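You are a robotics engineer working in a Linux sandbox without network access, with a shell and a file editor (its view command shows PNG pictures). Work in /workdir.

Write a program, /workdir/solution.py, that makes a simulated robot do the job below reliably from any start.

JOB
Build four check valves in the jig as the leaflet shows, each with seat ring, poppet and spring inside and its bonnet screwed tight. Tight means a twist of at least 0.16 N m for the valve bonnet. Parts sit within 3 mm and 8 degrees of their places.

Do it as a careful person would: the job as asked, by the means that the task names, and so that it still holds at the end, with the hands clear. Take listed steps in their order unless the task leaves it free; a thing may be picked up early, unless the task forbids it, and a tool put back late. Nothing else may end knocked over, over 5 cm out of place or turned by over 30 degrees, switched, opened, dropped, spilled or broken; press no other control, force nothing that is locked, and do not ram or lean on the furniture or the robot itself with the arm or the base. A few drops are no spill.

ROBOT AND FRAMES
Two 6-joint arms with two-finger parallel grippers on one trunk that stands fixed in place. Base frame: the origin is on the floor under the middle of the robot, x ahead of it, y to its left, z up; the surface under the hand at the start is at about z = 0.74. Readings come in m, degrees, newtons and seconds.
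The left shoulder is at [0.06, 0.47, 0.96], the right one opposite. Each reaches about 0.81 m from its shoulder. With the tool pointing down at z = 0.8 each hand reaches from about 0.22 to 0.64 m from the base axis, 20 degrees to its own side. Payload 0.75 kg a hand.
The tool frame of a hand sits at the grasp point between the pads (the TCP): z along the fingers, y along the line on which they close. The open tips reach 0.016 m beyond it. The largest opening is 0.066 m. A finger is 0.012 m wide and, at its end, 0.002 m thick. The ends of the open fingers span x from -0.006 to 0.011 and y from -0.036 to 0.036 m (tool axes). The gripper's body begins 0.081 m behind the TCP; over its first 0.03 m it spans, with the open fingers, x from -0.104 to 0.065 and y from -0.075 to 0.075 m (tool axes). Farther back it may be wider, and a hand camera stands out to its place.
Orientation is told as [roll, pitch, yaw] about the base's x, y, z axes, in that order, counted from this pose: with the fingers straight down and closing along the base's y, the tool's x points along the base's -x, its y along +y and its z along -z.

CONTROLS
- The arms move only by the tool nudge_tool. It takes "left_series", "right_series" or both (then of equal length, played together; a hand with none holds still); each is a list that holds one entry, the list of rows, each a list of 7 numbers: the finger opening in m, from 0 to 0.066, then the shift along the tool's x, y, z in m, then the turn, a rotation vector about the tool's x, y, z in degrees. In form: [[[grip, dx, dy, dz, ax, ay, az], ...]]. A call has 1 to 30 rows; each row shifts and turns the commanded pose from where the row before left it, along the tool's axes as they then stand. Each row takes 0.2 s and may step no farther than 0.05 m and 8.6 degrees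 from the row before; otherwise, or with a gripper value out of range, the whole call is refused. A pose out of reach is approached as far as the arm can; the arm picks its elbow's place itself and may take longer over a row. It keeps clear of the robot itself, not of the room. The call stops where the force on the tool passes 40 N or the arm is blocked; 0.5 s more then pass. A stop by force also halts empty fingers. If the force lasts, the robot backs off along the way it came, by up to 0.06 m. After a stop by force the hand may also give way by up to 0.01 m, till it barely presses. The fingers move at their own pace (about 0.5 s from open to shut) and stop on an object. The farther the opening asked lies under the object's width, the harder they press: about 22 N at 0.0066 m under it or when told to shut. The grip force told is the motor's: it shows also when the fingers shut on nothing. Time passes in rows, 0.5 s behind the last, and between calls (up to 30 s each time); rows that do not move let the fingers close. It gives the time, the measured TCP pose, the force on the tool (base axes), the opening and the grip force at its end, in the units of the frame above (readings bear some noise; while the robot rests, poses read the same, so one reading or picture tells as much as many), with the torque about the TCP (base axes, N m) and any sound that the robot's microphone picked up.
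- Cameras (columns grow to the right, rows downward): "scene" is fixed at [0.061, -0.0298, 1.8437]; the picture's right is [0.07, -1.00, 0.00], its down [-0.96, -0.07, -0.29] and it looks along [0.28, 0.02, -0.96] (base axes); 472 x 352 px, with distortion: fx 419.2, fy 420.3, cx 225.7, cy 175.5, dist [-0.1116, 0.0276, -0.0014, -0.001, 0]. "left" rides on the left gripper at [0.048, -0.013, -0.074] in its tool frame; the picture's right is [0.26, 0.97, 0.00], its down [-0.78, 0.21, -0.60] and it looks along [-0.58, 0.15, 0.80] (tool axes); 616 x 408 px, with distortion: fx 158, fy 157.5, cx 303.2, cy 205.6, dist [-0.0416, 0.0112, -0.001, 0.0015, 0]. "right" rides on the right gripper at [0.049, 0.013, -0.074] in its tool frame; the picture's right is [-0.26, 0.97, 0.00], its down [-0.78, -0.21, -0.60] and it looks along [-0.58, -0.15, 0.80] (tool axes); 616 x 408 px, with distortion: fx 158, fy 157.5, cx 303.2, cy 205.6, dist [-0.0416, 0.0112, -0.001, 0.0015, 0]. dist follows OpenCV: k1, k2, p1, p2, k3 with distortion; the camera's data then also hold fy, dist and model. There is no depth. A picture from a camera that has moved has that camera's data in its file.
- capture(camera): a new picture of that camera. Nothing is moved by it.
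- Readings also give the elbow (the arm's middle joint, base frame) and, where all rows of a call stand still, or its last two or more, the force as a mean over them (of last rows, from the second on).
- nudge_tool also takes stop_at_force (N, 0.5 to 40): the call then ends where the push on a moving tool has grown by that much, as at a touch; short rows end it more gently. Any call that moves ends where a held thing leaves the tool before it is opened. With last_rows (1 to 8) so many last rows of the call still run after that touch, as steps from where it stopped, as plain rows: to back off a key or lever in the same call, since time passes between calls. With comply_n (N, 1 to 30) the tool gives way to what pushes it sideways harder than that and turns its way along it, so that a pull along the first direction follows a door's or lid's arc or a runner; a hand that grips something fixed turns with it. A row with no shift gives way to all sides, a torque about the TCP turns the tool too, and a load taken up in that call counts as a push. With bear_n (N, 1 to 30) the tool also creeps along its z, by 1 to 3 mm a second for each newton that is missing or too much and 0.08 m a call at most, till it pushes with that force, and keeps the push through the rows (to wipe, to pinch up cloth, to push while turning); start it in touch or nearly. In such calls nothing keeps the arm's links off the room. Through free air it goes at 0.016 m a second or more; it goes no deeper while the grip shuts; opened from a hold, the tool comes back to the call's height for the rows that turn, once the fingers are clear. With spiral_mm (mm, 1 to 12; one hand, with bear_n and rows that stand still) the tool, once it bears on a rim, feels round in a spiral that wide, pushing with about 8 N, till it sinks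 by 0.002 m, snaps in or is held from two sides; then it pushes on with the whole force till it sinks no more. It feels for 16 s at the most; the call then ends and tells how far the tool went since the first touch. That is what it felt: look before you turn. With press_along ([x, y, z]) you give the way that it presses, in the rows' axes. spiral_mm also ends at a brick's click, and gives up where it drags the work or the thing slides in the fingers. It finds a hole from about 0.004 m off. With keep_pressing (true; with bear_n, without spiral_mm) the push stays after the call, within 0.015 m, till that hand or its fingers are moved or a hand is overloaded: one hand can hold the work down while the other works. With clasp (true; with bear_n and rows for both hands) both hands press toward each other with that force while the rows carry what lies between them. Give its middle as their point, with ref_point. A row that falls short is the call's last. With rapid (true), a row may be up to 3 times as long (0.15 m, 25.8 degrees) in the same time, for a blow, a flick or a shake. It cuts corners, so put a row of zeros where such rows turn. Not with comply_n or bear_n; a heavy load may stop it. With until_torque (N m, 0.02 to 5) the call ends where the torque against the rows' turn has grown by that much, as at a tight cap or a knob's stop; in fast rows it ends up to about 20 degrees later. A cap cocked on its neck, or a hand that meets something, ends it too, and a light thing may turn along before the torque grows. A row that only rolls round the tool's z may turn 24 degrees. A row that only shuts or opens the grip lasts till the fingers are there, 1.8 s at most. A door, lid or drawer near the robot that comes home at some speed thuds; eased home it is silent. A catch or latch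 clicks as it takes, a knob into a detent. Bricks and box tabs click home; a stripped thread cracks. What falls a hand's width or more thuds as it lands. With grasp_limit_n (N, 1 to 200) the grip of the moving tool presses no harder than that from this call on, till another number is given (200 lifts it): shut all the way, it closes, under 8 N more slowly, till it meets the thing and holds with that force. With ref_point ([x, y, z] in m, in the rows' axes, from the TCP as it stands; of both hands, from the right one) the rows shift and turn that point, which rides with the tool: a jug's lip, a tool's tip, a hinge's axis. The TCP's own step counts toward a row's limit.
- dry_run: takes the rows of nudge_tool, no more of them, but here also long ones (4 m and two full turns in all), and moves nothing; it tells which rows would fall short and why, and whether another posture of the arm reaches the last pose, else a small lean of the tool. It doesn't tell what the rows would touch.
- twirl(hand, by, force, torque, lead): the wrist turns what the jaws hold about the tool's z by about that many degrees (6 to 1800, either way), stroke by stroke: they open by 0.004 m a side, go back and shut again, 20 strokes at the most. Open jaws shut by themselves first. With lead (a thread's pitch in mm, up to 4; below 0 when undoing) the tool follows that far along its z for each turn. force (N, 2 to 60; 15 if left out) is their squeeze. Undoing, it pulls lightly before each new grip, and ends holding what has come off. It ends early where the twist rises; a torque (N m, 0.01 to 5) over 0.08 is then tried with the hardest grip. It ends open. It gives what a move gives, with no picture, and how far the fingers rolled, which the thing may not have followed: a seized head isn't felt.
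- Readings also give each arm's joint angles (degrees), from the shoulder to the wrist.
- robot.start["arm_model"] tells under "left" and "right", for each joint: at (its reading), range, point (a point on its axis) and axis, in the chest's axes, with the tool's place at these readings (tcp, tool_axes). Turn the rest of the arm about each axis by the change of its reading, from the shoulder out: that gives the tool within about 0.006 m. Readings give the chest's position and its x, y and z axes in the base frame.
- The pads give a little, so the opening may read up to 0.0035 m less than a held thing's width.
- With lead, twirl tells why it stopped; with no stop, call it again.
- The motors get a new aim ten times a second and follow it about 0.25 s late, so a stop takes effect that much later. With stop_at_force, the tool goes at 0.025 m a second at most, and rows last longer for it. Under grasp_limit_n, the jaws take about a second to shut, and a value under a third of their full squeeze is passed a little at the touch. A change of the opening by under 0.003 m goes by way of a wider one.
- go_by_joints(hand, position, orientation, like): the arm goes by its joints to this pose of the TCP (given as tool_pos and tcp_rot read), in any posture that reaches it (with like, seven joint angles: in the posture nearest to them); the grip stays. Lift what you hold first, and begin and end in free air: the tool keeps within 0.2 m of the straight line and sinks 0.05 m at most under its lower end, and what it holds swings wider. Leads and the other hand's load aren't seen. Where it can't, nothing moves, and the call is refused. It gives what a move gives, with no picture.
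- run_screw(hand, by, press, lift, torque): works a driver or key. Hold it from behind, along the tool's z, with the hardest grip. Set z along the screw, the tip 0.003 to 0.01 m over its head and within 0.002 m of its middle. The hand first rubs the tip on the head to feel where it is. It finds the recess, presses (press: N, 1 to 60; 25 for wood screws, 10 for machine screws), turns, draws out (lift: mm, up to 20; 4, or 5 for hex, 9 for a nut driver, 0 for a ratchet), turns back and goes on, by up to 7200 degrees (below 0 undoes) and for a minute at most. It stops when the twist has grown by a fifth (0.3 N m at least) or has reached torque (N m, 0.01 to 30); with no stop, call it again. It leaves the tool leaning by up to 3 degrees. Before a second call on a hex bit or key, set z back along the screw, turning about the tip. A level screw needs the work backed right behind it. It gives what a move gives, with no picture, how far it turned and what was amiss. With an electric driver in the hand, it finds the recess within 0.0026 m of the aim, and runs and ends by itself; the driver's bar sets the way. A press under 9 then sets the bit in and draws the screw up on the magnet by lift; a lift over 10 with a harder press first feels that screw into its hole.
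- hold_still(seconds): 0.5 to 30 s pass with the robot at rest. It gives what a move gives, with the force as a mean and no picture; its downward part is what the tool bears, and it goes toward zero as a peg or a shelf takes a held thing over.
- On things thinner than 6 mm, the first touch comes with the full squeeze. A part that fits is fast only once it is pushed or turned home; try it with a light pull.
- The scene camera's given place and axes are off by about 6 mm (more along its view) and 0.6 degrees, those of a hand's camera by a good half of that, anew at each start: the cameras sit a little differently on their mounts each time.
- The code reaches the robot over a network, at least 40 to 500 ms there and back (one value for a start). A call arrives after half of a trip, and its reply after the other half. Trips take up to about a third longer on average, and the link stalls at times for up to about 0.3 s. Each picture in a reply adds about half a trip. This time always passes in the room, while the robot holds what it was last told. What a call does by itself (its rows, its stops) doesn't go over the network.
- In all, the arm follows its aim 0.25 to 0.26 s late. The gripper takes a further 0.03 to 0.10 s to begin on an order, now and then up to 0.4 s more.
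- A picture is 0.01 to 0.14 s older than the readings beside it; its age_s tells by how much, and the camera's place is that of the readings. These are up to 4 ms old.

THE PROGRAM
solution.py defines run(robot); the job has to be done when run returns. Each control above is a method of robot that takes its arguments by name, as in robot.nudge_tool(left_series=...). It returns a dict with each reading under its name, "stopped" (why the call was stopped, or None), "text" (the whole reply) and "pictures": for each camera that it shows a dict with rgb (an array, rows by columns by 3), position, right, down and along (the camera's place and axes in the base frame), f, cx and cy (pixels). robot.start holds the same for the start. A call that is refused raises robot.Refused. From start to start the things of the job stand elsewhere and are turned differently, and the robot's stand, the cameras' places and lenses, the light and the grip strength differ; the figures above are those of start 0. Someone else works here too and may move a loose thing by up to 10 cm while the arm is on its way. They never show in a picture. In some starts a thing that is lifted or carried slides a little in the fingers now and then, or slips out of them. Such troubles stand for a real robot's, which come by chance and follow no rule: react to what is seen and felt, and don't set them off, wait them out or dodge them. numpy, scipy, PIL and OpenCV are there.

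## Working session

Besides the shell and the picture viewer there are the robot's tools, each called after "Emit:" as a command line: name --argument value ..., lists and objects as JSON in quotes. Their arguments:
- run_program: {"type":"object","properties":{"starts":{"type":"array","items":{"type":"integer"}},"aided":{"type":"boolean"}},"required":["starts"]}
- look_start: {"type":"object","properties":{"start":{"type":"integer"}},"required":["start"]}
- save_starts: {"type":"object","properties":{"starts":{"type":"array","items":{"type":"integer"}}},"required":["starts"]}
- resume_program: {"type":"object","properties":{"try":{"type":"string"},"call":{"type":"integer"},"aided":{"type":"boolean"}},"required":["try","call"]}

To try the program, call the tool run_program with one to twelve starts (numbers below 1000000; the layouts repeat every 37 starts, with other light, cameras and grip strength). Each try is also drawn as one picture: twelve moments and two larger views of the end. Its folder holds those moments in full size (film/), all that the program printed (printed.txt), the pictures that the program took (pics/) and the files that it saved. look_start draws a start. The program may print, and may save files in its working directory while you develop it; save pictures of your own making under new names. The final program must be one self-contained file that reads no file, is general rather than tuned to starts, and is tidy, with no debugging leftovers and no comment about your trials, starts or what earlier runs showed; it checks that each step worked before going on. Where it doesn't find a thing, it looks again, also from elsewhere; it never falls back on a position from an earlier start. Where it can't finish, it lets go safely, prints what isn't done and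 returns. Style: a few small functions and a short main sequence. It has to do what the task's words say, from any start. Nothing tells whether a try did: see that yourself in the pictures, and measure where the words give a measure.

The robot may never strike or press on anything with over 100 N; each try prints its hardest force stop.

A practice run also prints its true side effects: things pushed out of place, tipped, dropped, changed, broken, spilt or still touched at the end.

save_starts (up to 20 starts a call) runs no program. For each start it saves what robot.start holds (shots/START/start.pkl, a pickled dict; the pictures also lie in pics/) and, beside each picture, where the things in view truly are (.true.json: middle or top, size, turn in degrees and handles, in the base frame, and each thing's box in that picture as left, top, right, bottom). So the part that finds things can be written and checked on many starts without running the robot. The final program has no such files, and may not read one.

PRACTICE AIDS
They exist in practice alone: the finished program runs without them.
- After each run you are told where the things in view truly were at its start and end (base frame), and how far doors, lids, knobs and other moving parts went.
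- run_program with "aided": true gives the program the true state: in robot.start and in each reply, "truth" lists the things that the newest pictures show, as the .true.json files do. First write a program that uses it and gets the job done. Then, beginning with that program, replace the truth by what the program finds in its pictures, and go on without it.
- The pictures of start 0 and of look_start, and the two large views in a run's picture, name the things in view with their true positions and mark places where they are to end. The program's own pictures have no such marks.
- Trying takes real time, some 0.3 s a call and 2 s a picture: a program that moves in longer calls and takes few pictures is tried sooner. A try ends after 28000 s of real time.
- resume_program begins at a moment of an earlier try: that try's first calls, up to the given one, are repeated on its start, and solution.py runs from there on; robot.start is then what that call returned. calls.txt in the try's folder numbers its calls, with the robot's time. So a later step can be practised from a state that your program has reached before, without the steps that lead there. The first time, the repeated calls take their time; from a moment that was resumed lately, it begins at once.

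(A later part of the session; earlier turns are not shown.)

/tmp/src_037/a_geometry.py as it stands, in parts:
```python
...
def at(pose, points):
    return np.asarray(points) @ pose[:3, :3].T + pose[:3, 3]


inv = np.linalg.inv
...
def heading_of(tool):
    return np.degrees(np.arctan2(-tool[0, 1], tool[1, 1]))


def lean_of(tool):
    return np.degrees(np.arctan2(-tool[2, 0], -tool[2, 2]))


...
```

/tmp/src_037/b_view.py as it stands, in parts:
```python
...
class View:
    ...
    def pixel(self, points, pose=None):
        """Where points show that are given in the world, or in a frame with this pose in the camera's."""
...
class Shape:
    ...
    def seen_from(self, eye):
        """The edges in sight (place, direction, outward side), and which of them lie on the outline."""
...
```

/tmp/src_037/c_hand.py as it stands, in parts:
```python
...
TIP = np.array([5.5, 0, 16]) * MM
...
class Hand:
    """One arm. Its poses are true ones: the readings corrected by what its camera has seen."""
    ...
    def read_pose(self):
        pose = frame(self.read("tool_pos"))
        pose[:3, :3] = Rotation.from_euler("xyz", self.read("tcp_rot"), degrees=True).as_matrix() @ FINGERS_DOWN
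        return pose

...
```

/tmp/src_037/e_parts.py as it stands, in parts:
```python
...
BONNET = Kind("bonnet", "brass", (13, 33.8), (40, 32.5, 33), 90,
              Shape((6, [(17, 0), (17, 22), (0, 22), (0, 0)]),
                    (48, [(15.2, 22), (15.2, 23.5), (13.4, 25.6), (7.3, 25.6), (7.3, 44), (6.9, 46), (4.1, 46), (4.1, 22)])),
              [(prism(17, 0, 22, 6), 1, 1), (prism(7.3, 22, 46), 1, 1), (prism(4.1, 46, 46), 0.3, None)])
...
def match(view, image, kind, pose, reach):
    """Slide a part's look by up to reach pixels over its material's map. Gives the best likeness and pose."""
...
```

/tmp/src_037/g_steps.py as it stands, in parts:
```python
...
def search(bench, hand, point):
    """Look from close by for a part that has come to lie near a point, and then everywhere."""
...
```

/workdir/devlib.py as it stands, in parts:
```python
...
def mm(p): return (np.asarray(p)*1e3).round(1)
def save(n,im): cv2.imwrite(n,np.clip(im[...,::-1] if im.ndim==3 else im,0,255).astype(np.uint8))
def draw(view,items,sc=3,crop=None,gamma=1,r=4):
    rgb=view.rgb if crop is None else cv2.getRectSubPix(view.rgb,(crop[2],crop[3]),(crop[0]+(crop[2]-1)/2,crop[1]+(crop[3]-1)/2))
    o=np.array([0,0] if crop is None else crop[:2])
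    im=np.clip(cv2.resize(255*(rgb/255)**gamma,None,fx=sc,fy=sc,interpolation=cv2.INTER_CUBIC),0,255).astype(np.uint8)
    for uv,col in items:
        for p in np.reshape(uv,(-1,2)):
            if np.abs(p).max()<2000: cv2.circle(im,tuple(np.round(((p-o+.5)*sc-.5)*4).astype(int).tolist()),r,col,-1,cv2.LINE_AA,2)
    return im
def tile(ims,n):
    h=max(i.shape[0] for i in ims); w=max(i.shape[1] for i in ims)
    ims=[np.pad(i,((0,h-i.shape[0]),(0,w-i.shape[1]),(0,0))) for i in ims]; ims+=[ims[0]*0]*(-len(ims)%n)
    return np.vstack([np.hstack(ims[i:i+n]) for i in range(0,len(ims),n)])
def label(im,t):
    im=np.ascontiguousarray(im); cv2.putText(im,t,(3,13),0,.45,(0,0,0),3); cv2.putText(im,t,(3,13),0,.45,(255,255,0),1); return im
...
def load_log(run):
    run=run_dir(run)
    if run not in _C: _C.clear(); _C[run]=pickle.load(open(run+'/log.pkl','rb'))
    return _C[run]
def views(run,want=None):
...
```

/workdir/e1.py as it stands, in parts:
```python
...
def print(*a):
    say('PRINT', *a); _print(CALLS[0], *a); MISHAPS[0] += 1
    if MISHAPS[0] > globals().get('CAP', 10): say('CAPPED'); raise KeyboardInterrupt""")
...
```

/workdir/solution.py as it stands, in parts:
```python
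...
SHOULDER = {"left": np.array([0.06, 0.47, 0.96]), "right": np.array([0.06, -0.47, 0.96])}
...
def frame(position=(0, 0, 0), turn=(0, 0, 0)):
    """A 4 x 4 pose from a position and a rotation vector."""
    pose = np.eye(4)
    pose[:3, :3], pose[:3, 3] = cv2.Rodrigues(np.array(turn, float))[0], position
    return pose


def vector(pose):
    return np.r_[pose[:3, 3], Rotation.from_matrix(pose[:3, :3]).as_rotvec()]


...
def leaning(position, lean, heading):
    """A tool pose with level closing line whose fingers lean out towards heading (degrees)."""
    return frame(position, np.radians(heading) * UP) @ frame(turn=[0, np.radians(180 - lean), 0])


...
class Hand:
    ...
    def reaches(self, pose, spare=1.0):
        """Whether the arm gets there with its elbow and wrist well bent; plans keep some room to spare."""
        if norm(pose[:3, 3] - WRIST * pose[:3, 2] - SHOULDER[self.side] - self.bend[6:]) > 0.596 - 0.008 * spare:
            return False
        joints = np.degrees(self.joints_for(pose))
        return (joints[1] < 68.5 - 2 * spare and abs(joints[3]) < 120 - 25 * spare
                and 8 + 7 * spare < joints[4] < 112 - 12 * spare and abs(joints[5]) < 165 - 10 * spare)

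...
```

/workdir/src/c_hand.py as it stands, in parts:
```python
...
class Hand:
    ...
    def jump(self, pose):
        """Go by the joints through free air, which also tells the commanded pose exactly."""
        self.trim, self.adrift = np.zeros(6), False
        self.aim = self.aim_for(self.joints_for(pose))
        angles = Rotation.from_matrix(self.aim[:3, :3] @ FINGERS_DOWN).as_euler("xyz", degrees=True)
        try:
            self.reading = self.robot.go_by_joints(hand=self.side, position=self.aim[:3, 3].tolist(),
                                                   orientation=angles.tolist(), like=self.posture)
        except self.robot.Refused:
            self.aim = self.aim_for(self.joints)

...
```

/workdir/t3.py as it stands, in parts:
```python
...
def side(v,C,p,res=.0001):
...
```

```bash
cd /workdir && for s in 25 26 27 28 29 32 33 34 36; do grep -E "FELT bonnet|CONFIRM bonnet|wiggled|insert|pick bonnet" runs/037_start$s/log.txt | awk -v s=$s '/pick bonnet/{f=1;w=0;pk=$4" "$5} /wiggled/{w++} /FELT bonnet/{printf "%s %s wig %d ", s, pk, w; sub(/.*FELT bonnet/,""); printf "%s", substr($0,1,70)} /CONFIRM bonnet/{sub(/.*CONFIRM bonnet/,""); print " ||" substr($0,1,100)}' | grep wig | head -4; done; echo; for s in 13 14 15 16 17 18 19 20 21 22 23 24; do grep -E "CONFIRM bonnet" runs/027_start$s/log.txt | cut -c1-130 | head -4; done
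```

```text
26 left (25, wig 2  [-0.2  0.1 36.5] shift [-0.5  0.4] tips 49.3 [-14.7  16.6   3.5] || 1 [ 0.1  0.5 32.5] yaw 20.4 tilt 0.0 0.75 T[-1.3  1.6] z[32. 78.] tilt 0 yaw 51.0
26 left (40, wig 0  [ 0.9 -0.4 32.6] shift [-0.2  0.7] tips 51.5 [-17.1  16.    2.2] || 0 [-0.3  0.9 32.8] yaw 50.3 tilt 0.0 0.71 T[-2.2  1.6] z[32. 78.] tilt 0 yaw -100.0
26 left (15, wig 0  [-0.1 -0.2 32.8] shift [-0.5  0.5] tips 45.4 [ 5.2 -5.4  6. ] || 2 [ 0.1  0.9 32.6] yaw 14.7 tilt 0.0 0.74 T[ -1.5 -62.4] z[28. 74.] tilt 0 yaw 48.0
26 left (10, wig 0  [-0.  -0.7 32.6] shift [-0.4  0.5] tips 45.1 [-15.1  10.1   1.9] || 3 [ 0.5  0.7 32.4] yaw 9.8 tilt 0.0 0.75 T[  -1.7 -126.4] z[28. 74.] tilt 0 yaw 48.0
27 left (15, wig 0  [ 0.6 -0.6 32.9] shift [-0.4  0.5] tips 44.9 [10.7 -9.8  7.6] || 2 [-0.2  0.3 33. ] yaw 8.4 tilt 0.0 0.66 T[144.3 260.9] z[-12.  34.] tilt 0 yaw -115.0
27 right (15, wig 0  [-0.3  0.2 33.5] shift [-0.4 -0.5] tips 46.5 [-13.6 -13.8   1.1] || 1 [ 0.   0.1 33.2] yaw 48.6 tilt 0.0 0.75 T[144.2 324.9] z[-12.  34.] tilt 0 yaw -115.0
27 left (10, wig 0  [ 0.7 -0.8 32.4] shift [-0.4  0.5] tips 44.7 [-12.2  11.    1.7] || 3 [ 0.4  1.  32.3] yaw 8.2 tilt 0.0 0.63 T[-4.6  0.9] z[32. 78.] tilt 0 yaw -140.0
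27 left (40, wig 0  [ 0.8 -0.8 32.2] shift [-0.4  0.6] tips 46.6 [-7.9  8.6  4. ] || 0 [-0.3  0.4 32.7] yaw 1.2 tilt 0.0 0.71 T[-3.9  0.9] z[32. 78.] tilt 0 yaw -28.0
28 left (15, wig 2  [ 0.9  1.8 35.4] shift [-0.4  0.5] tips 49.0 [-15.5  17.7   3.9] || 2 [ 0.4  0.8 32.6] yaw 8.8 tilt 0.0 0.64 T[-32.1 242.1] z[-8. 38.] tilt 0 yaw -36.0
28 right (10, wig 0  [ 0.5 -0.2 33.4] shift [-0.4 -0.6] tips 46.7 [-11.7 -11.9   1.7] || 1 [-0.5  0.4 33.4] yaw 54.8 tilt 0.0 0.78 T[-31.7 306.1] z[-8. 38.] tilt 0 yaw -36.0
28 left (10, wig 3  [ 1.5  1.9 34.9] shift [-0.4  0.5] tips 45.8 [ 2.3 -2.4  8.3] || 3 False 0.40 T[ 0.6 -0.9] z[29. 86.] tilt 12 yaw -81.0
29 left (15, wig 0  [-0.8  0.9 33.6] shift [-0.4  0.5] tips 45.0 [ 1.2 -2.5  9.1] || 2 [-0.1  0.  32.9] yaw 9.1 tilt 0.0 0.68 
29 right (10, wig 3  [ 0.4  0.6 36. ] shift [-0.4 -0.5] tips 48.1 [11.  11.5 12.7] || 1 [-0.3 -0.3 32.6] yaw 50.0 tilt 0.0 0.49 T[1.4 1.2] z[31. 84.] tilt 11 yaw -159.0
32 left (15, wig 0  [ 0.6  1.1 33.5] shift [-0.4  0.5] tips 45.8 [ 10.  -11.2  10.6] || 2 False 0.33 
32 left (15, wig 1  [-0.7  0.4 35. ] shift [-0.5  0.4] tips 49.4 [-6.   4.2 21.2] || 2 False 0.27 
32 left (15, wig 4  [-4.3 -2.4 36.8] shift [-0.4  0.6] tips 49.0 [-9.   8.5  1.6]32 left (15, wig 6  [ 0.3 -1.1 35.5] shift [-1.4  2. ] tips 47.0 [-16.6  18.5   4.8]
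33 left (20, wig 0  [ 0.9  0.4 32.8] shift [-0.5  0.4] tips 45.8 [-7.9  9.7  1.8] || 2 [ 0.3  0.7 32.4] yaw 19.1 tilt 0.0 0.68 
33 right (20, wig 0  [-0.2 -0.6 33. ] shift [-0.5 -0.4] tips 44.4 [11.9 10.9  9.6] || 1 [-0.3  0.5 32.7] yaw 40.2 tilt 0.0 0.77 
33 left (10, wig 0  [ 0.9  0.1 32.1] shift [-0.4  0.5] tips 43.9 [-14.3  11.5   1.2] || 3 [-0.3  1.1 32.2] yaw 8.0 tilt 0.0 0.68 
33 right (10, wig 0  [-0.1 -0.5 33.6] shift [-0.4 -0.5] tips 45.5 [-2.  -0.9  4.5] || 0 [-0.3  0.2 33.8] yaw 49.7 tilt 0.0 0.78 
34 left (25, wig 2  [ 1.3  1.9 35.4] shift [-0.4  0.5] tips 45.1 [13.  -9.9  9.8] || 3 False 0.28 
34 left (25, wig 1  [ 1.7 -0.4 30.6] shift [-0.6  0.4] tips 40.6 [-10.4  12.3   4.5] || 3 False 0.25 
34 left (25, wig 4  [-2.7  1.3 44.9] shift [-0.6  0.4] tips 57.8 [-8.5  7.7  8.3]34 left (25, wig 6  [ 0.2 -1.4 44.9] shift [-2.   1.4] tips 57.4 [-8.   5.5 10.6]34 left (25, wig 13  [-1.8 -0.6 41.2] shift [ 0.8 -0.6] tips 52.3 [-10.3  10.8  12.9]34 left (25, wig 16  [ 1.7 -0.3 40.8] shift [0.3 1.6] tips 50.6 [ 1.2  1.  12.9]34 left (25, wig 18  [-1.7 -2.  39.2] shift [-1.4 -0.8] tips 49.1 [ 4.6 -0.7  9.4] || 3 False 0.27 
34 left (25, wig 4  [-1.6 -3.4 43.4] shift [-0.5  0.4] tips 55.8 [-7.8  7.9  6.9] || 3 False 0.26 
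36 left (25, wig 0  [-0.2 -0.3 33.2] shift [-0.5  0.4] tips 45.9 [ 2.8 -1.9  3.4] || 1 [-0.2  0.9 32.2] yaw 22.5 tilt 0.0 0.74 
36 left (40, wig 0  [-0.6 -0.3 33.3] shift [-0.2  0.7] tips 46.3 [ 3.5 -3.3  4. ] || 0 [ 0.1  0.2 32.6] yaw 48.6 tilt 0.0 0.71 
36 left (15, wig 0  [-0.4 -0.6 33.3] shift [-0.5  0.5] tips 46.0 [ 7.9 -8.1  8.3] || 2 [-0.2  0.8 32.5] yaw 16.5 tilt 0.0 0.70 
36 left (10, wig 0  [-0.  -0.3 32.6] shift [-0.4  0.5] tips 45.5 [-10.4   5.5   1.5] || 3 [-0.2  0.8 32.3] yaw 9.9 tilt 0.0 0.65 

681    CONFIRM bonnet 2 [-0.6  0.3 32.5] yaw 20.3 tilt 0.0 0.71 
854    CONFIRM bonnet 1 [ 0.4  0.3 33.3] yaw 50.2 tilt 0.0 0.76 
1026    CONFIRM bonnet 3 [-0.4  0.1 33.1] yaw 15.5 tilt 0.0 0.75 
1227    CONFIRM bonnet 0 [ 0.3  0.1 33.7] yaw 50.2 tilt 0.0 0.76 
1164    CONFIRM bonnet 1 [ 0.  0. 33.] yaw -0.0 tilt 0.0 0.32 
681    CONFIRM bonnet 2 [-0.1  0.1 33. ] yaw -9.1 tilt 0.0 0.74 T[-167.   292.7] z[-8. 38.] tilt 0 yaw 16.0
848    CONFIRM bonnet 3 [ 0.4  0.1 32.4] yaw 19.9 tilt 0.0 0.72 T[-166.9  228.7] z[-8. 38.] tilt 0 yaw 16.0
1060    CONFIRM bonnet 1 [-0.1  0.1 32.9] yaw -8.2 tilt 0.0 0.43 T[3.  3.7] z[30. 86.] tilt 13 yaw -40.0
782    CONFIRM bonnet 1 [ 0.  0. 33.] yaw -0.0 tilt 0.0 0.30 
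853    CONFIRM bonnet 2 [ 0. -0. 33.] yaw -0.0 tilt 0.0 0.27 
1482    CONFIRM bonnet 1 [ 0.1  0.9 32.1] yaw 19.2 tilt 0.0 0.74 T[-224.9  303.4] z[-12.  34.] tilt 0 yaw -45.0
1799    CONFIRM bonnet 0 [-0.3 -0.  32.9] yaw 49.5 tilt 0.0 0.74 T[-225.3  367.4] z[-12.  34.] tilt 0 yaw -45.0
1983    CONFIRM bonnet 2 [-0.   0.5 32.7] yaw 14.4 tilt 0.0 0.76 T[-3.5 -1.6] z[32. 78.] tilt 0 yaw -16.0
2147    CONFIRM bonnet 3 [ 0.1  0.9 32.4] yaw 13.7 tilt 0.0 0.69 T[ -3.1 -65.6] z[28. 74.] tilt 0 yaw -19.0
```

```bash
cd /workdir && cat t83.py; sed -n '/^1060 /,$p' runs/027_start1[5-8]/log.txt 2>/dev/null | head -0; grep -l "tilt 13 yaw -40" runs/027_*/log.txt; f=$(grep -l "tilt 13 yaw -40" runs/027_*/log.txt); awk '$1>=1040' $f | grep -vE "settle|twist" | cut -c1-150 | head -30; awk '$1>=841 && $1<=1008' runs/037_start28/log.txt | cut -c1-120 | awk '{printf "%s | ", $0}' | sed 's/  */ /g' | cut -c1-2500
```

```text
# vision error of the load relative to its valve, against truth, at hover looks
from devlib import *
import re
R={}
for run in sorted(glob.glob('runs/%03d_*'%int(sys.argv[1]))):
    L=load_log(run); truth={}; last=None
    for n,k,r in L:
        if r.get('truth'): last=r['truth']
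        if 'call' in r: truth[r['call']]=last
    kind=None
    for l in open(run+'/log.txt'):
        w=l.split()
        if len(w)<2: continue
        if w[1]=='pick': kind=w[2]; side=w[4] if kind=='seat' else w[3]; lean=int(re.search(r'\((-?\d+)',l).group(1))
        if w[1]=='insert': n=int(w[2]); hd=float(w[3]); first_=True; B=None
        if w[1]=='target' and kind!='body':
            at_=np.array(re.search(r'AT \[(.*?)\]',l).group(1).split(),float); T=truth[int(w[0])]
            if at_[2]<(53 if kind=="spring" else 45): continue
            name={'seat':'seat ring'}.get(kind,kind)
            ld=[t for t in T if name in t['name'] and t['foot_top_z'][0]>PLATE+.036]
            if len(ld)!=1: continue
            ld=ld[0]; bs=[t for t in T if 'body' in t['name'] and norm(np.subtract(t['centre'],ld['centre'])[:2])<.01]
            if not bs: continue
            d=(np.array(ld['centre'])-bs[0]['centre'])*1e3; H={'seat':8,'poppet':26,'spring':21,'bonnet':46}[kind]
            d[2]=(ld['centre'][2]-PLATE)*1e3-H/2
            e=d-at_; a=np.radians(hd)
            R.setdefault(kind,[]).append((int(run.split('start')[1]),side=='left',lean,e[0]*np.cos(a)+e[1]*np.sin(a),-e[0]*np.sin(a)+e[1]*np.cos(a),e[2]))
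np.set_printoptions(precision=1)
for k,r in R.items():
    r=np.array(r); print(k,len(r),'mean',r[:,3:].mean(0),'sd',r[:,3:].std(0),'corr',np.corrcoef(r[:,3],r[:,5])[0,1].round(2))
    print('   ',' '.join('%d%s:%s'%(s,'RL'[int(h)],r[(r[:,0]==s)&(r[:,1]==h),3:].mean(0)) for s,h in sorted(set(map(tuple,r[:,:2])))))
runs/027_start19/log.txt
1040    load [ 0.3 -0.2  4.6] change [-0.   0.  -0.1] [ 0.1  0.  -0.2] 0.67 w 33.5 T[0.6 2.4] z[42. 89.] tilt 1 yaw -40.0
1040    target [0.4 0.1] 0.72 jig 0.94 off [0.9 0.8 0.7] AT [ 0.3 -1.  43.4]
1042    lower from [-0.5 -0.  42.9]
1048      wiggle [525.5 -92.7 805.1] [0.  0.5 7.4]
1049      wiggled (0.004,) [526.5 -92.3 804.1] [16.6 12.8  9.2]
1052    lowered to [ 1.7 -1.2 34.7] [-1.1 -2.1  7. ]
1053    load [ 0.9 -0.2  3.7] change [0.1 2.5 0.9] [ 8.2 -0.5  0.3] 0.72 w 33.5 T[2.2 3.4] z[32. 84.] tilt 8 yaw -40.0
1053    target [0.1 0.1] 0.56 jig 0.90 off [0.9 1.1 0.9] AT [ 0.1  0.4 35.7]
1057    placed bonnet 1 False 0.34
1060    placed bonnet 1 [-0.1  0.1 32.9] yaw -8.2 tilt 0.0 0.43
1060    CONFIRM bonnet 1 [-0.1  0.1 32.9] yaw -8.2 tilt 0.0 0.43 T[3.  3.7] z[30. 86.] tilt 13 yaw -40.0
1060 STEP screw 1 t=1941
1060  strokes 1 right [15, np.int64(55)]
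1063    placed bonnet 1 False 0.30
1063 PRINT trying again: the bonnet is not seen on its valve
1063  strokes 1 right [15, np.int64(55)]
1066    placed bonnet 1 False 0.34
1066 PRINT trying again: the bonnet is not seen on its valve
1066  strokes 1 right [15, np.int64(55)]
1069    placed bonnet 1 False 0.29
1069 PRINT trying again: the bonnet is not seen on its valve
1069  strokes 1 right [15, np.int64(55)]
1072    placed bonnet 1 False 0.26
1072 PRINT trying again: the bonnet is not seen on its valve
1072  strokes 1 right [15, np.int64(55)]
1075    placed bonnet 1 False 0.31
1075 PRINT trying again: the bonnet is not seen on its valve
1075  strokes 1 right [15, np.int64(55)]
1078    placed bonnet 1 False 0.30
1078 PRINT trying again: the bonnet is not seen on its valve
841 placed bonnet 2 [ 0.4 0.8 32.6] yaw 8.8 tilt 0.0 0.64 | 841 CONFIRM bonnet 2 [ 0.4 0.8 32.6] yaw 8.8 tilt 0.0 0.64 T[-32.1 242.1] z[-8. 38.] tilt 0 yaw -36.0 | 841 STEP screw 2 t=1599 | 841 strokes 2 left [15, np.int64(-50)] | 844 placed bonnet 2 [ 0.4 0.7 32.5] yaw 8.9 tilt 0.0 0.63 | 854 twist -0.02 w 34.0 hd -79.8 | 860 twist -0.03 w 34.0 hd -79.8 | 867 twist -0.04 w 33.9 hd -79.7 | 875 twist -0.04 w 33.7 hd -79.8 | 880 twist -0.04 w 33.9 hd -79.8 | 888 twist -0.04 w 34.0 hd -79.7 | 898 twist -0.01 w 34.0 hd -79.8 | 906 twist 0.02 w 34.0 hd -79.7 | 913 twist -0.02 w 34.0 hd -79.9 | 921 twist -0.02 w 33.5 hd -79.3 | 926 twist -0.01 w 33.7 hd -79.6 | 934 twist 0.01 w 34.0 hd -79.6 | 943 twist 0.00 w 33.5 hd -79.9 | 948 twist -0.04 w 33.7 hd -79.7 | 953 twist 0.02 w 33.5 hd -79.6 | 961 twist -0.08 w 33.5 hd -79.5 | 968 twist -0.01 w 33.5 hd -80.0 | 975 twist -0.01 w 33.5 hd -80.0 | 983 ! nudge_tool stopped in row 9 (left hand): the torque grew by the amount asked; the commanded pose is now the mea | 983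 twist 0.01 w 33.5 hd -43.5 | 984 twist -0.24 w 33.5 hd -45.8 | 985 twist -0.20 w 33.5 hd -48.7 | 986 twist -0.30 w 33.5 hd -51.4 | 990 placed bonnet 2 [ 0.1 0.2 27.8] yaw 10.3 tilt 0.0 0.63 | 990 PRINT trying again: the bonnet is not yet tight | 990 searched [0, 0, 0, 0, 0] [('bon', 604, 295, 0.97, np.True_), ('bon', 383, 15, 0.96, np.True_)] | 990 strokes 2 left [15, np.int64(-50)] | 993 placed bonnet 2 [ 0.1 0.3 28.1] yaw 10.2 tilt 0.0 0.70 | 1002 ! nudge_tool stopped in row 5 (left hand): the torque grew by the amount asked; the commanded pose is now the me | 1002 twist 0.03 w 33.5 hd -53.9 | 1003 twist -0.25 w 33.5 hd -55.2 | 1004 twist -0.71 w 33.6 hd -56.8 | 1004 twist -0.71 w 33.6 hd -56.8 | 1008 placed bonnet 2 [ 0. 0.5 28.1] yaw 5.2 tilt 0.0 0.62 | 1008 STEP fit bonnet 1 t=1982 | 1008 pick bonnet right (10, 60) [383.1 15.2 742. ] yaw 30.0 tilt 0.0 0.96 | 
```

```bash
cd /workdir && python t83.py 37; python t83.py 35 | tail -2; cat > t93.py <<'E'
# estimated foot of seated loads (out, side) per start and hand
import re,glob,sys,numpy as np
for f in sorted(glob.glob('runs/%03d_*/log.txt'%int(sys.argv[1]))):
    out=[]
    for l in open(f):
        w=l.split()
        if len(w)<2: continue
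        if w[1]=='pick': kind=w[2]; side=w[4] if kind=='seat' else w[3]
        if w[1]=='insert': a=np.radians(float(w[3]))
        if w[1]=='target': e=np.array(re.search(r'AT \[(.*?)\]',l).group(1).split(),float)
        if w[1]=='FELT' and kind in('body','bonnet'): out.append('%s%s %.1f,%.1f,%.1f'%(kind[2],side[0].upper(),e[0]*np.cos(a)+e[1]*np.sin(a),-e[0]*np.sin(a)+e[1]*np.cos(a),e[2]))
    print(f[14:16],' | '.join(out[:9]))
E
python t93.py 37
```

```text
seat 61 mean [-0.4 -0.1 -0.7] sd [1.  0.7 0.8] corr -0.37
    25R:[ 0.   0.  -0.6] 26R:[-0.3 -0.1 -1.2] 26L:[ 0.   0.1 -0.9] 27R:[ 0.4  0.2 -1. ] 28R:[-1.  -0.4 -0.9] 29R:[-0.9 -0.7 -0.6] 29L:[-0.   0.8 -0.3] 30R:[-0.5 -0.4 -0.8] 30L:[-0.2  0.3 -1.1] 32R:[-0.6 -0.3 -1. ] 32L:[1.1 1.  0.5] 33R:[-0.4 -0.2 -0.1] 33L:[ 1.  -1.3  0.3] 34R:[-0.6 -0.6 -1.1] 35R:[-1.2  0.2 -0.8] 36R:[-0.9  0.7 -0.2] 36L:[-1.   0.2 -0.4]
poppet 57 mean [ 0.4  0.  -0.1] sd [1.  0.7 0.9] corr -0.18
    26R:[ 0.   0.5 -0.1] 26L:[ 0.3 -0.3  0.7] 27R:[ 1.2 -0.2  0.4] 27L:[-0.1 -1.1 -0.1] 28R:[-0.5 -0.1  0.3] 28L:[3.3 0.6 0.2] 29R:[ 0.5 -0.6  0.3] 29L:[ 0.4  1.5 -0.3] 30R:[ 0.1 -0.  -0.6] 30L:[-0.8 -0.1  0.5] 32R:[ 0.1 -0.5  0.1] 32L:[ 2.4  1.7 -0.4] 33R:[ 0.2  0.6 -0.6] 33L:[ 1.7 -0.2 -1.5] 34R:[ 0.4 -0.6 -1.1] 34L:[1.6 0.  0.9] 35R:[-0.2 -0.4 -0. ] 36R:[-0.5  0.6  0.1] 36L:[-0.4  1.1  0.4]
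spring 51 mean [ 0.2  0.1 -0.9] sd [0.9 0.7 0.8] corr -0.3
    26R:[ 0.7  0.7 -0.9] 26L:[-0.2 -0.4  0.2] 27R:[-0.1  0.1 -0.1] 28R:[-0.8 -0.  -1. ] 29R:[ 0.7 -0.2 -1.5] 32R:[ 0.4 -0.5 -2. ] 32L:[ 1.4 -0.2 -0.5] 33R:[-0.1  0.6 -1.5] 33L:[ 0.3 -0.1  0.7] 34R:[-0.4 -0.4 -0.7] 35R:[ 0.4 -0.2 -1.2] 36R:[ 1.   0.8 -1.2] 36L:[-0.2 -1.3 -1.1]
bonnet 8 mean [ 1.1 -0.  -0.2] sd [0.8 1.  0.5] corr 0.45
    26L:[ 0.  -0.2 -0.3] 27L:[ 0.9 -0.9  0.1] 28L:[2.3 1.5 0.1] 29R:[ 0.8 -0.2 -0.8]
bonnet 2 mean [-0.  -0.3 -0.8] sd [0.2 0.1 0.4] corr 1.0
    24L:[-0.  -0.3 -0.8]
25 dL 0.1,-0.8,0.0 | dR 0.4,0.0,1.5 | dL -0.0,-2.2,-0.5 | dL -0.6,0.1,0.8
26 dL 0.5,-0.2,0.1 | dR -0.0,0.4,0.5 | dL 0.1,0.3,-0.6 | dL 0.0,0.1,-0.2 | nL 0.1,-0.2,36.5 | nL -0.6,0.6,32.6 | nL 0.2,0.1,32.8 | nL 0.4,0.5,32.6
27 dL 0.2,0.3,-0.2 | dR 0.4,0.1,0.4 | dL 0.4,0.9,0.9 | dR 0.4,0.1,-0.0 | nL -0.1,0.8,32.9 | nR -0.4,-0.0,33.5 | nL -0.0,1.1,32.4 | nL -0.3,1.1,32.2
28 dL -1.0,-0.3,-0.4 | dR 0.8,0.1,0.8 | dL -1.1,-0.1,-1.1 | dR 0.6,-0.4,0.9 | nL -1.8,-0.8,35.4 | nR 0.5,0.1,33.4 | nL -2.4,-0.5,34.9
29 dL -0.1,-1.2,-0.3 | dL 0.7,-1.3,0.2 | dL -0.8,-0.7,0.9 | dL 0.1,-1.0,0.8 | nL 0.0,-1.2,33.6 | nR -0.1,0.7,36.0
30 dL -0.3,-0.3,0.1 | dR -0.0,-0.1,1.5 | dL 0.2,-0.3,0.5 | dL -0.6,0.2,-0.1
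31 dL 0.9,-0.4,0.8 | dR 0.7,0.0,-0.0 | dL 3.2,-0.2,7.5 | dL 2.1,0.1,0.6
32 dL -0.3,-0.2,-0.2 | dR -0.5,0.1,0.9 | dL 0.3,0.1,-0.2 | dL -1.3,0.2,0.2 | nL -1.2,-0.5,33.5 | nL 0.1,-0.8,35.0 | nL 4.9,-0.5,36.8 | nL 0.4,1.1,35.5
33 dL -0.5,0.4,0.2 | dR 0.2,0.5,0.5 | dL -0.6,0.5,-0.2 | dR -0.0,-0.3,0.5 | nL -0.9,0.4,32.8 | nR 0.3,-0.5,33.0 | nL -0.8,0.5,32.1 | nR 0.2,-0.4,33.6
34 dL -1.4,-0.1,0.5 | dR 0.1,0.1,0.6 | dR 0.5,0.9,0.8 | dR -0.1,0.4,1.3 | nL -2.2,-0.5,35.4 | nL -0.6,1.7,30.6 | nL 0.5,-3.0,44.9 | nL 1.0,1.0,44.9 | nL 1.5,-1.1,41.2
35 dR 0.9,-0.0,0.5 | dR 0.3,0.3,1.5 | dR -0.5,0.2,0.5 | dR 0.7,-0.1,0.7
36 dL 0.1,0.2,0.7 | dL 0.4,-0.1,0.4 | dL 0.3,0.1,0.4 | dL 0.1,-0.2,0.2 | nL 0.4,0.0,33.2 | nL 0.7,0.1,33.3 | nL 0.7,0.1,33.3 | nL 0.2,0.2,32.6
```

```bash
cd /workdir && cat > t94.py <<'E'
from devlib import *
ims=[]
for run,calls in (('37:32',[797,805]),('37:29',[991,1003]),('37:34',[719,732])):
    for v in views(run,set(calls)):
        u=v.pixel(TIP,inv(v.mount)); it=[]
        for n in v.notes:
            if n[0]=='fit' and n[1]=='bonnet': e,o=BONNET.shape.seen_from(inv(n[2])[:3,3]); it=[(v.pixel(e[:,:3],n[2]),(255,0,0))]
        ims.append(label(draw(v,it,2.3,(int(u[0])-55,int(u[1])-70,110,200),r=3),'%s %d'%(run,v.call)))
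save('v/a.png',tile(ims,6))
L=load_log('37:32')
h=Hand.__new__(Hand); h.side='left'
for n,k,r in L:
    if 797<=r.get('call',0)<=809 and 'left_tool_pos' in r: h.reading=r; print(r['call'],mm(at(h.read_pose(),TIP)),round(lean_of(h.read_pose()),1),r['left_force'],r['left_moment'],r['left_gripper_width'])
E
python t94.py
```

```text
798 [476.2  16.2 805.1] 13.7 [-7.7, 10.2, 1.6] [0.0, 0.13, -0.01] 0.0338
799 [477.3  19.3 801.5] 13.6 [13.1, -15.1, -5.9] [0.03, 0.06, -0.01] 0.0338
800 [476.9  18.7 803. ] 13.5 [0.7, -0.4, -7.7] [0.03, -0.1, 0.0] 0.0338
801 [476.4  17.5 803.3] 13.7 [5.8, -4.9, -6.5] [-0.27, -0.15, -0.03] 0.0338
802 [475.   18.8 798.5] 13.6 [-9.8, 9.7, 1.4] [-0.1, -0.03, 0.02] 0.0338
803 [476.1  17.9 795.3] 13.3 [-16.2, 16.9, 0.9] [0.15, 0.2, 0.02] 0.0338
804 [476.4  17.4 793.9] 13.8 [10.0, -11.2, 10.6] [0.33, 0.32, 0.01] 0.0338
806 [476.2  16.6 797.9] 13.6 [-17.0, 18.7, -2.6] [-0.19, -0.12, -0.02] 0.0338
807 [478.7  15.1 799. ] 14.4 [0.4, -0.3, -0.8] [-0.07, -0.2, -0.04] 0.0517
808 [479.7  15.5 864.2] 14.7 [1.7, -0.8, -7.3] [-0.26, -0.12, -0.04] 0.0517
```

View /workdir/v/a.png

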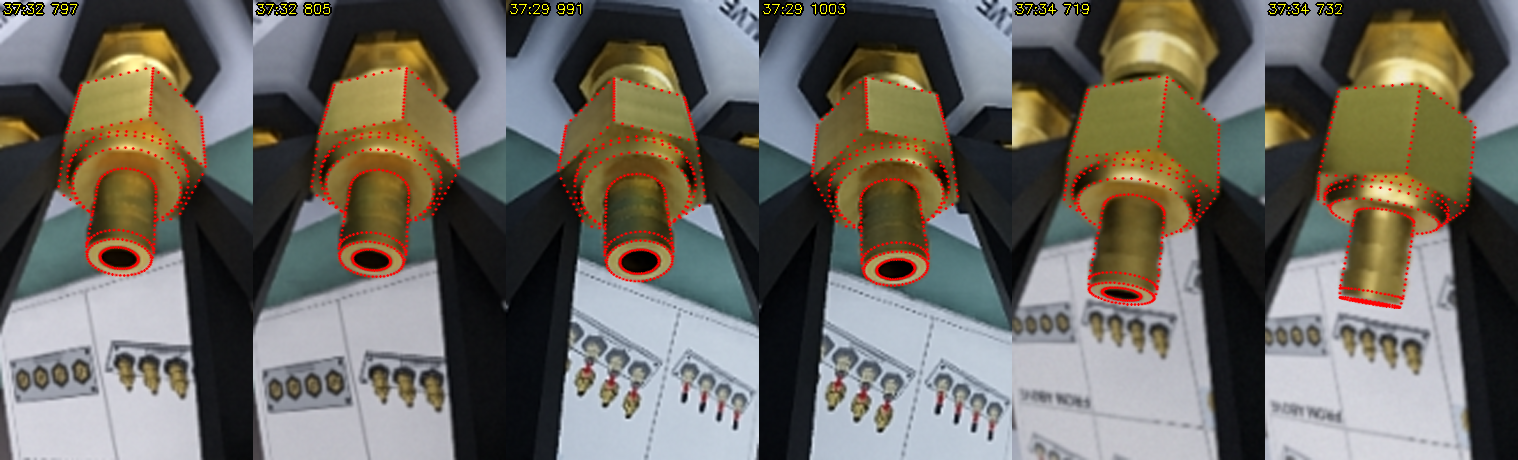

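```bash
cd /workdir && p(){ awk -v a=$2 -v b=$3 '$1>=a && $1<=b' runs/037_start$1/log.txt | cut -c1-230; }; grep -E " pick|STEP|set_down|drag" runs/037_start25/log.txt | tail -8 | cut -c1-130; p 25 484 503; echo; p 27 335 349;  p 27 366 379; cat > t95.py <<'E'
from devlib import *
def show(run,a,b):
    h=Hand.__new__(Hand)
    for n,k,r in load_log(run):
        if a<=r.get('call',0)<=b and 'left_tool_pos' in r:
            h.side=k.get('hand') or ('left' if 'left_series' in k else 'right'); h.reading=r
            print(r['call'],n[:5],h.side[0],mm(at(h.read_pose(),TIP)),round(lean_of(h.read_pose())),round(heading_of(h.read_pose())),np.degrees(h.joints).round(1),r[h.side+'_joint angles'],r[h.side+'_force'],len(k.get(h.side+'_series',[[]])[0]),str(r['stopped'])[:40])
if __name__=='__main__':
    for x in sys.argv[1:]: run,a,b=x.split(','); print(run); show(run,int(a),int(b))
E
python t95.py 37:25,483,503 37:27,344,350
```

```text
245 STEP fit seat ring 1 t=454
245  pick seat ring right (20, 60) [ 391.6 -207.6  742. ] yaw 0.0 tilt 0.0 1.08
401 STEP fit seat ring 0 t=768
401  pick seat ring right (10, -5) [ 334.4 -350.6  742. ] yaw 0.0 tilt 0.0 1.12
435 STEP fit seat ring 2 t=830
435  pick seat ring right (30, -45) [ 308.8 -401.5  742. ] yaw 0.0 tilt 0.0 1.11
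472 STEP fit seat ring 3 t=895
472  pick seat ring left (35, -15) [ 273.  -135.3  742. ] yaw 0.0 tilt 0.0 1.07
489      centre 0.9,0.1,28.6 1.1,-0.2,28.6 1.1,-0.3,28.7 1.2,-0.4,28.7 1.2,-0.4,28.7 1.4,-0.5,28.9 1.4,-0.5,28.8 1.5,-0.6,28.8 1.5,-0.6,28.7
490    loose [ 272.8 -135.9  742.3] yaw -0.0 tilt 0.0 0.77 T[3.2 0.9] z[-12.  -4.] tilt 0 yaw -48.0
498      centre 1.1,-0.3,30.0 1.1,-0.3,29.9 1.2,-0.3,29.8 1.2,-0.3,29.7 1.1,-0.2,29.4 1.1,-0.2,29.3 1.1,-0.2,29.2 1.1,-0.1,29.1 1.1,-0.1,29.0
500      sink 0.0,0.0,31.8 0.1,-0.0,31.7 0.1,-0.1,31.3 fz 2
500 PRINT trying again: the fingers do not get down round the seat ring
501 PRINT trying again: the left arm did not get where it was sent
503 PRINT trying again: the way is out of the left arm's reach

339      lower [0.1 0.6 1.3] [-1.7 -0.9  9.1]
340    load [ 1.   0.1 -1.6] change [-0.2 -0.  -0.1] [ 0.2 -0.4  0. ] 0.72 w 19.2 T[-2.5  1.7] z[36. 44.] tilt 1 yaw 46.0
340    target [0.2 0.5] 0.61 jig 0.91 off [0.4 0.4 0.6] AT [-0.4 -0.3 37.6]
340    FELT seat ring [-0.3  0.4 37.6] shift [-0.5 -0.4] tips 41.9 [-1.7 -0.9  9.1]
344    placed seat ring 1 [ 0.4 -0.3 15. ] yaw 0.0 tilt 0.0 0.81
344    CONFIRM seat ring 1 [ 0.4 -0.3 15. ] yaw 0.0 tilt 0.0 0.81 T[-3.8  0.9] z[14. 22.] tilt 0 yaw 46.0
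344 STEP fit seat ring 3 t=678
344  pick seat ring right (35, 10) [ 268.1 -202.3  742. ] yaw 0.0 tilt 0.0 1.09
347    loose [ 266.2 -200.2  741.8] yaw -0.0 tilt 0.0 0.72 T[-2.2 -1.8] z[-12.  -4.] tilt 0 yaw 59.0
348 PRINT trying again: the right arm did not get where it was sent
366      centre 1.3,-0.2,42.2 1.1,-0.7,41.8 1.0,-0.7,41.4 0.9,-1.0,41.2 0.8,-1.2,41.0 0.8,-1.2,40.9 1.0,-1.5,40.8 1.0,-1.7,40.7 0.9,-1.8,40.6
367    loose [ 265.8 -200.7  742.4] yaw -0.0 tilt 0.0 0.79 T[-1.8 -1.3] z[-12.  -4.] tilt 0 yaw 59.0
375      centre 0.8,-1.6,41.7 0.7,-1.8,41.5 0.7,-1.9,41.4 0.5,-1.7,41.3 0.4,-1.8,41.2 0.4,-1.8,41.1 0.4,-1.9,41.0 0.4,-1.9,41.0 0.4,-1.9,40.9
377      sink 0.0,0.0,43.7 0.0,0.0,43.7 0.0,0.1,43.6 fz 2
377 PRINT trying again: the fingers do not get down round the seat ring
378 PRINT trying again: the right arm did not get where it was sent
37:25
483 nudge l [ 277.1 -134.2  777.5] 33 -13 [-79.3  63.1  42.6  33.6  62.6 -79.1] [79.4, 63.2, 0.0, 42.4, -33.6, 62.7, 79.0] [-4.5, 23.3, 3.3] 2 None
484 nudge l [ 277.2 -134.3  777.5] 33 -13 [-79.3  63.2  42.5  33.6  62.6 -79.1] [79.4, 63.3, 0.0, 42.4, -33.6, 62.7, 79.0] [-4.1, 21.5, 2.4] 2 None
485 nudge l [ 277.2 -134.3  777.5] 33 -13 [-79.3  63.2  42.5  33.6  62.6 -79.1] [79.4, 63.3, 0.0, 42.3, -33.6, 62.7, 79.0] [-3.7, 20.4, 2.5] 2 None
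486 nudge l [ 277.4 -134.4  777.7] 33 -13 [-79.3  63.2  42.5  33.6  62.7 -79. ] [79.4, 63.3, 0.0, 42.3, -33.6, 62.7, 79.0] [-3.0, 18.5, 3.0] 2 None
487 nudge l [ 277.4 -134.4  777.6] 33 -13 [-79.3  63.2  42.5  33.6  62.7 -79. ] [79.4, 63.3, 0.0, 42.3, -33.6, 62.8, 79.0] [-3.8, 17.1, 2.7] 2 None
488 nudge l [ 277.5 -134.5  777.6] 33 -13 [-79.3  63.2  42.4  33.6  62.7 -79. ] [79.4, 63.3, 0.0, 42.2, -33.6, 62.8, 79.0] [-3.4, 16.4, 3.1] 2 None
489 nudge l [ 277.5 -134.5  777.5] 33 -13 [-79.3  63.3  42.4  33.6  62.7 -79. ] [79.4, 63.4, 0.0, 42.2, -33.6, 62.8, 79.0] [-2.9, 15.0, 3.1] 2 None
491 nudge l [ 277.5 -134.5  777.4] 33 -13 [-79.3  63.3  42.2  33.6  62.8 -79. ] [79.3, 63.4, 0.0, 42.2, -33.6, 62.8, 79.0] [-1.4, 14.8, 2.2] 2 None
492 nudge l [ 277.6 -134.5  777.3] 33 -13 [-79.3  63.3  42.2  33.6  62.8 -79. ] [79.3, 63.4, 0.0, 42.1, -33.6, 62.8, 79.0] [-2.4, 12.3, 2.5] 2 None
493 nudge l [ 277.6 -134.5  777.2] 33 -13 [-79.3  63.3  42.2  33.6  62.8 -79. ] [79.3, 63.4, 0.0, 42.1, -33.6, 62.8, 79.0] [-2.6, 12.2, 3.6] 2 None
494 nudge l [ 277.5 -134.4  776.9] 33 -13 [-79.3  63.3  42.3  33.6  62.7 -79.1] [79.3, 63.4, 0.0, 42.1, -33.6, 62.8, 79.0] [-2.3, 12.9, 1.6] 2 None
495 nudge l [ 277.5 -134.4  776.8] 33 -13 [-79.3  63.3  42.3  33.6  62.7 -79.1] [79.3, 63.5, 0.0, 42.1, -33.6, 62.8, 79.0] [-2.5, 11.3, 2.1] 2 None
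496 nudge l [ 277.5 -134.4  776.7] 33 -13 [-79.3  63.4  42.3  33.6  62.7 -79.1] [79.3, 63.5, 0.0, 42.1, -33.6, 62.8, 79.0] [-2.7, 10.5, 3.7] 2 None
497 nudge l [ 277.5 -134.3  776.6] 33 -13 [-79.3  63.3  42.4  33.6  62.7 -79.1] [79.3, 63.5, 0.0, 42.1, -33.6, 62.8, 79.0] [-1.5, 10.5, 2.9] 2 None
498 nudge l [ 277.5 -134.2  776.5] 33 -13 [-79.3  63.5  42.2  33.6  62.8 -79.1] [79.3, 63.5, 0.0, 42.1, -33.6, 62.8, 79.0] [-1.3, 9.2, 2.5] 2 None
499 nudge l [ 277.6 -134.2  776.4] 33 -13 [-79.3  63.4  42.3  33.6  62.7 -79. ] [79.3, 63.5, 0.0, 42.1, -33.6, 62.8, 79.0] [-1.7, 8.7, 2.3] 1 None
500 nudge l [ 277.6 -134.3  776. ] 33 -13 [-79.3  63.5  42.2  33.6  62.7 -79. ] [79.3, 63.5, 0.0, 42.0, -33.6, 62.8, 79.0] [-2.7, 8.5, 2.0] 1 None
501 nudge l [ 281.7 -145.4  931.6] 39 -14 [-80.5  58.4  24.5  34.9  79.5 -68.7] [80.5, 58.6, 0.0, 24.2, -34.8, 79.7, 68.6] [-0.1, 13.3, -5.8] 11 None
502 nudge l [ 281.7 -146.3  970.4] 40 -14 [-80.5  60.7  13.   34.3  85.2 -64.6] [80.5, 61.2, 0.0, 11.9, -34.2, 85.7, 64.3] [0.8, 0.9, 2.2] 6 None
503 go_by l [ 281.5 -146.1  967. ] 40 -14 [-80.5  60.3  14.2  34.3  84.8 -64.9] [80.5, 61.6, 0.0, 11.7, -34.1, 85.9, 64.2] [-0.5, -2.3, -2.6] 0 None
37:27
345 nudge r [ 268.8 -198.   820.4] 35 9 [ 70.    7.7 138.7 -67.4  32.7 119.9] [70.0, 7.7, 0.0, 138.6, -67.4, 32.6, 119.8] [5.9, 10.9, -7.4] 18 None
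346 nudge r [ 267.9 -196.9  796.8] 36 9 [ 70.4  12.6 139.5 -77.   31.  131.1] [70.4, 12.6, 0.0, 139.3, -76.7, 31.0, 130.9] [1.1, 3.5, 4.3] 6 None
348 nudge r [ 267.9 -197.8  796.1] 36 9 [ 70.4  12.7 139.6 -77.1  31.  131.3] [70.4, 12.7, 0.0, 139.4, -76.8, 31.0, 130.9] [-0.2, 2.4, 4.7] 6 None
349 nudge r [ 264.6 -205.   842.2] 34 9 [ 70.3   2.9 138.2 -58.   36.  108.7] [70.3, 2.9, 0.0, 138.2, -58.0, 36.0, 108.5] [0.9, -1.9, -9.5] 6 None
350 go_by r [ 265.2 -204.9  843. ] 35 9 [ 70.3   2.8 138.2 -58.3  36.1 109.2] [70.4, 2.8, 0.0, 138.1, -58.0, 36.2, 108.9] [1.0, -0.8, -0.6] 0 None
```

```bash
cd /workdir && cat > t96.py <<'E'
from devlib import *
import collections,re
for n,k,r in load_log('37:25'):
    if r.get('call') in (481,483): print(r['text'][:900].split('truth')[0]); print([x for x in r])
C=collections.Counter()
for run in glob.glob('runs/037_*')+glob.glob('runs/035_start1[3-6]'):
    for n,k,r in load_log(run):
        if n in('nudge_tool','go_by_joints'):
            for l in r['text'].split('\n'):
                if not re.match(r'(left|right)_(tool_pos|tcp_rot|force|moment|gripper_width|grasp_force|joint angles|elbow):|time_s|chest|truth',l): C[re.sub(r'[-\d.]+','#',l)[:200]]+=1
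for l,c in C.most_common(12): print(c,l)
E
python t96.py
```

```text
taken
['stopped', 'text', 'taken', 'truth', 'pictures', 'call']
time_s: 921.5
left_tool_pos: [0.2731, -0.1328, 0.7939]
left_tcp_rot: [-1.7, -33.2, -12.5]
left_force: [-4.5, 23.3, 3.3]
left_moment: [-0.25, -0.05, -0.11]
left_gripper_width: 0.0321
left_grasp_force: 0.1
left_joint angles: [79.4, 63.2, 0.0, 42.4, -33.6, 62.7, 79.0]
left_elbow: [0.1141, 0.18, 1.0419]
left hand out of reach, approached as far as the arm can: row 1 (row 1: the arm would meet the robot's body; short by 0.004 m and 3.0 degrees)
right_tool_pos: [0.3372, -0.3552, 0.9837]
right_tcp_rot: [1.6, -1.1, 18.1]
right_force: [-3.8, -1.4, 0.6]
right_moment: [-0.04, -0.04, -0.01]
right_gripper_width: 0.0369
right_grasp_force: 0.0
right_joint angles: [21.4, -9.8, 0.0, 115.8, 1.7, 72.9, 2.8]
right_elbow: [0.067, -0.4671, 1.2661]
left joints allow a turn about the tool's z of: [30.0, -50.0]
chest position: [-0.0001, 0.0001, 0.96]
chest axes: [[1.0, 0.0, 0.0], [0.0, 1.0, 0.0], [0.0, 0.0, 1.0]
['stopped', 'text', 'time_s', 'left_tool_pos', 'left_tcp_rot', 'left_force', 'left_moment', 'left_gripper_width', 'left_grasp_force', 'left_joint angles', 'left_elbow', 'left hand out of reach, approached as far as the arm can', 'right_tool_pos', 'right_tcp_rot', 'right_force', 'right_moment', 'right_gripper_width', 'right_grasp_force', 'right_joint angles', 'right_elbow', "left joints allow a turn about the tool's z of", 'chest position', 'chest axes', 'truth', 'pictures', 'call']
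10000 right joints allow a turn about the tool's z of: [#, #]
7511 left joints allow a turn about the tool's z of: [#, #]
1976 stops so far: #, the hardest at # N
1688 left_mean force: [#, #, #]
1688 right_mean force: [#, #, #]
20 right hand out of reach, approached as far as the arm can: row # (row #: the arm would meet the robot's body; short by # m and # degrees)
19 left hand out of reach, approached as far as the arm can: row # (row #: the arm would meet the robot's body; short by # m and # degrees)
13 stopped in row # (left hand): the torque grew by the amount asked; the commanded pose is now the measured one
7 stopped in row # (right hand): the torque grew by the amount asked; the commanded pose is now the measured one
3 stopped in row # (left hand): the held thing left the tool; the commanded pose is now the measured one
3 stopped in row # (right hand): the held thing left the tool; the commanded pose is now the measured one
1 heard: thud, thud
```

```bash
cd /workdir && cat src/a*.py src/b*.py src/c*.py > solution.py && cat >> solution.py <<'E'

def tips_at(point, lean, heading):
    return leaning(point, lean, heading) @ frame(-TIP)
def run(robot):
    import pickle
    rng=np.random.default_rng(0); out=[]
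    for i in range(500):
        side='left' if i%2 else 'right'; h=Hand(robot,side)
        y=rng.uniform(-.25,.45)*h.sign; z=rng.choice([.745,.76,.79,.84,.9,.96]); lean=rng.uniform(0,48)
        b=np.degrees(np.arctan2(y-SHOULDER[side][1],.22)); hd=np.clip(b+rng.uniform(-90,90),-140,140)
        poses=[tips_at([.36-.005*k,y,z],lean,hd) for k in range(30)]
        ok=[h.reaches(p,0) for p in poses]
        if not ok[-1] and not ok[20]: continue
        poses=[p for p,o in zip(poses,ok) if o]
        rows=[]; a=h.aim
        for p in poses:
            s=vector(inv(a)@p); a=p; rows.append([.04,*s[:3].tolist(),*np.degrees(s[3:]).tolist()])
        try: t=robot.dry_run(**{side+'_series':[rows]})['text']
        except robot.Refused as e: t='REFUSED '+str(e)
        out.append((side,poses,t))
    pickle.dump(out,open('dry.pkl','wb'))
E
```

```text
(no output)
```

Emit:
run_program --starts '[1]' --aided true

```text
start 1: the program ran to its end; ended at 59 s after 390 calls; force stops 0; side effects: none; picture: runs/038_start1/film.png
truly, at the start (base frame, m): valve body middle [0.359, 0.04, 0.76], turned -26.0 degrees; valve body middle [0.318, -0.038, 0.76], turned 168.0 degrees; valve body middle [0.557, 0.258, 0.764], turned -174.0 degrees; valve body middle [0.596, 0.054, 0.76], turned 1.0 degrees; seat ring middle [0.607, -0.118, 0.744], turned 48.0 degrees; seat ring middle [0.32, -0.391, 0.744], turned -17.0 degrees; seat ring middle [0.412, -0.17, 0.744], turned 170.0 degrees; seat ring middle [0.351, -0.101, 0.744], turned 160.0 degrees; poppet middle [0.668, -0.376, 0.753], turned -111.0 degrees; poppet middle [0.444, -0.477, 0.753], turned 28.0 degrees; poppet middle [0.394, -0.028, 0.753], turned 118.0 degrees; poppet middle [0.381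, -0.312, 0.757], turned 101.0 degrees; valve spring middle [0.651, -0.303, 0.75], turned -53.0 degrees; valve spring middle [0.361, -0.466, 0.75], turned -158.0 degrees; valve spring middle [0.484, -0.483, 0.75], turned -50.0 degrees; valve spring middle [0.372, -0.366, 0.754], turned -141.0 degrees
truly, at the end (base frame, m): valve body middle [0.359, 0.04, 0.76], turned -26.0 degrees; valve body middle [0.318, -0.038, 0.76], turned 168.0 degrees; valve body middle [0.557, 0.258, 0.764], turned -174.0 degrees; valve body middle [0.596, 0.054, 0.76], turned 1.0 degrees; seat ring middle [0.607, -0.118, 0.744], turned 48.0 degrees; seat ring middle [0.32, -0.391, 0.744], turned -17.0 degrees; seat ring middle [0.412, -0.17, 0.744], turned 170.0 degrees; seat ring middle [0.351, -0.101, 0.744], turned 160.0 degrees; poppet middle [0.668, -0.376, 0.753], turned -111.0 degrees; poppet middle [0.444, -0.477, 0.753], turned 28.0 degrees; poppet middle [0.394, -0.028, 0.753], turned 118.0 degrees; poppet middle [0.381, -0.312, 0.757], turned 101.0 degrees; valve spring middle [0.651, -0.303, 0.75], turned -53.0 degrees; valve spring middle [0.361, -0.466, 0.75], turned -158.0 degrees; valve spring middle [0.484, -0.483, 0.75], turned -50.0 degrees; valve spring middle [0.372, -0.366, 0.754], turned -141.0 degrees
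```

```bash
cd /workdir && python - <<'E'
import pickle
D=pickle.load(open('runs/038_start1/dry.pkl','rb')); print(len(D))
for s,p,t in D[:7]: print(s,len(p),t[:420].replace('\n',' | '))
E
```

```text
390
right 30 every row is in reach
right 30 every row is in reach
right 30 every row is in reach
left 30 left hand would fall short: row 30 (row 30: the arm would meet the robot's body; short by 0.003 m and 0.0 degrees; no clear posture reaches the last pose from here; it does with the tool turned by [11.0, 9.0, -5.0] degrees about the base axes)
right 22 right hand would fall short: row 16, 17, 18, 19, 20, 21, 22 (row 16: the arm would meet the robot's body; short by 0.004 m and 0.0 degrees; no clear posture reaches the last pose from here; it does with the tool turned by [20.0, 19.0, 12.0] degrees about the base axes)
left 30 every row is in reach
right 30 every row is in reach
```

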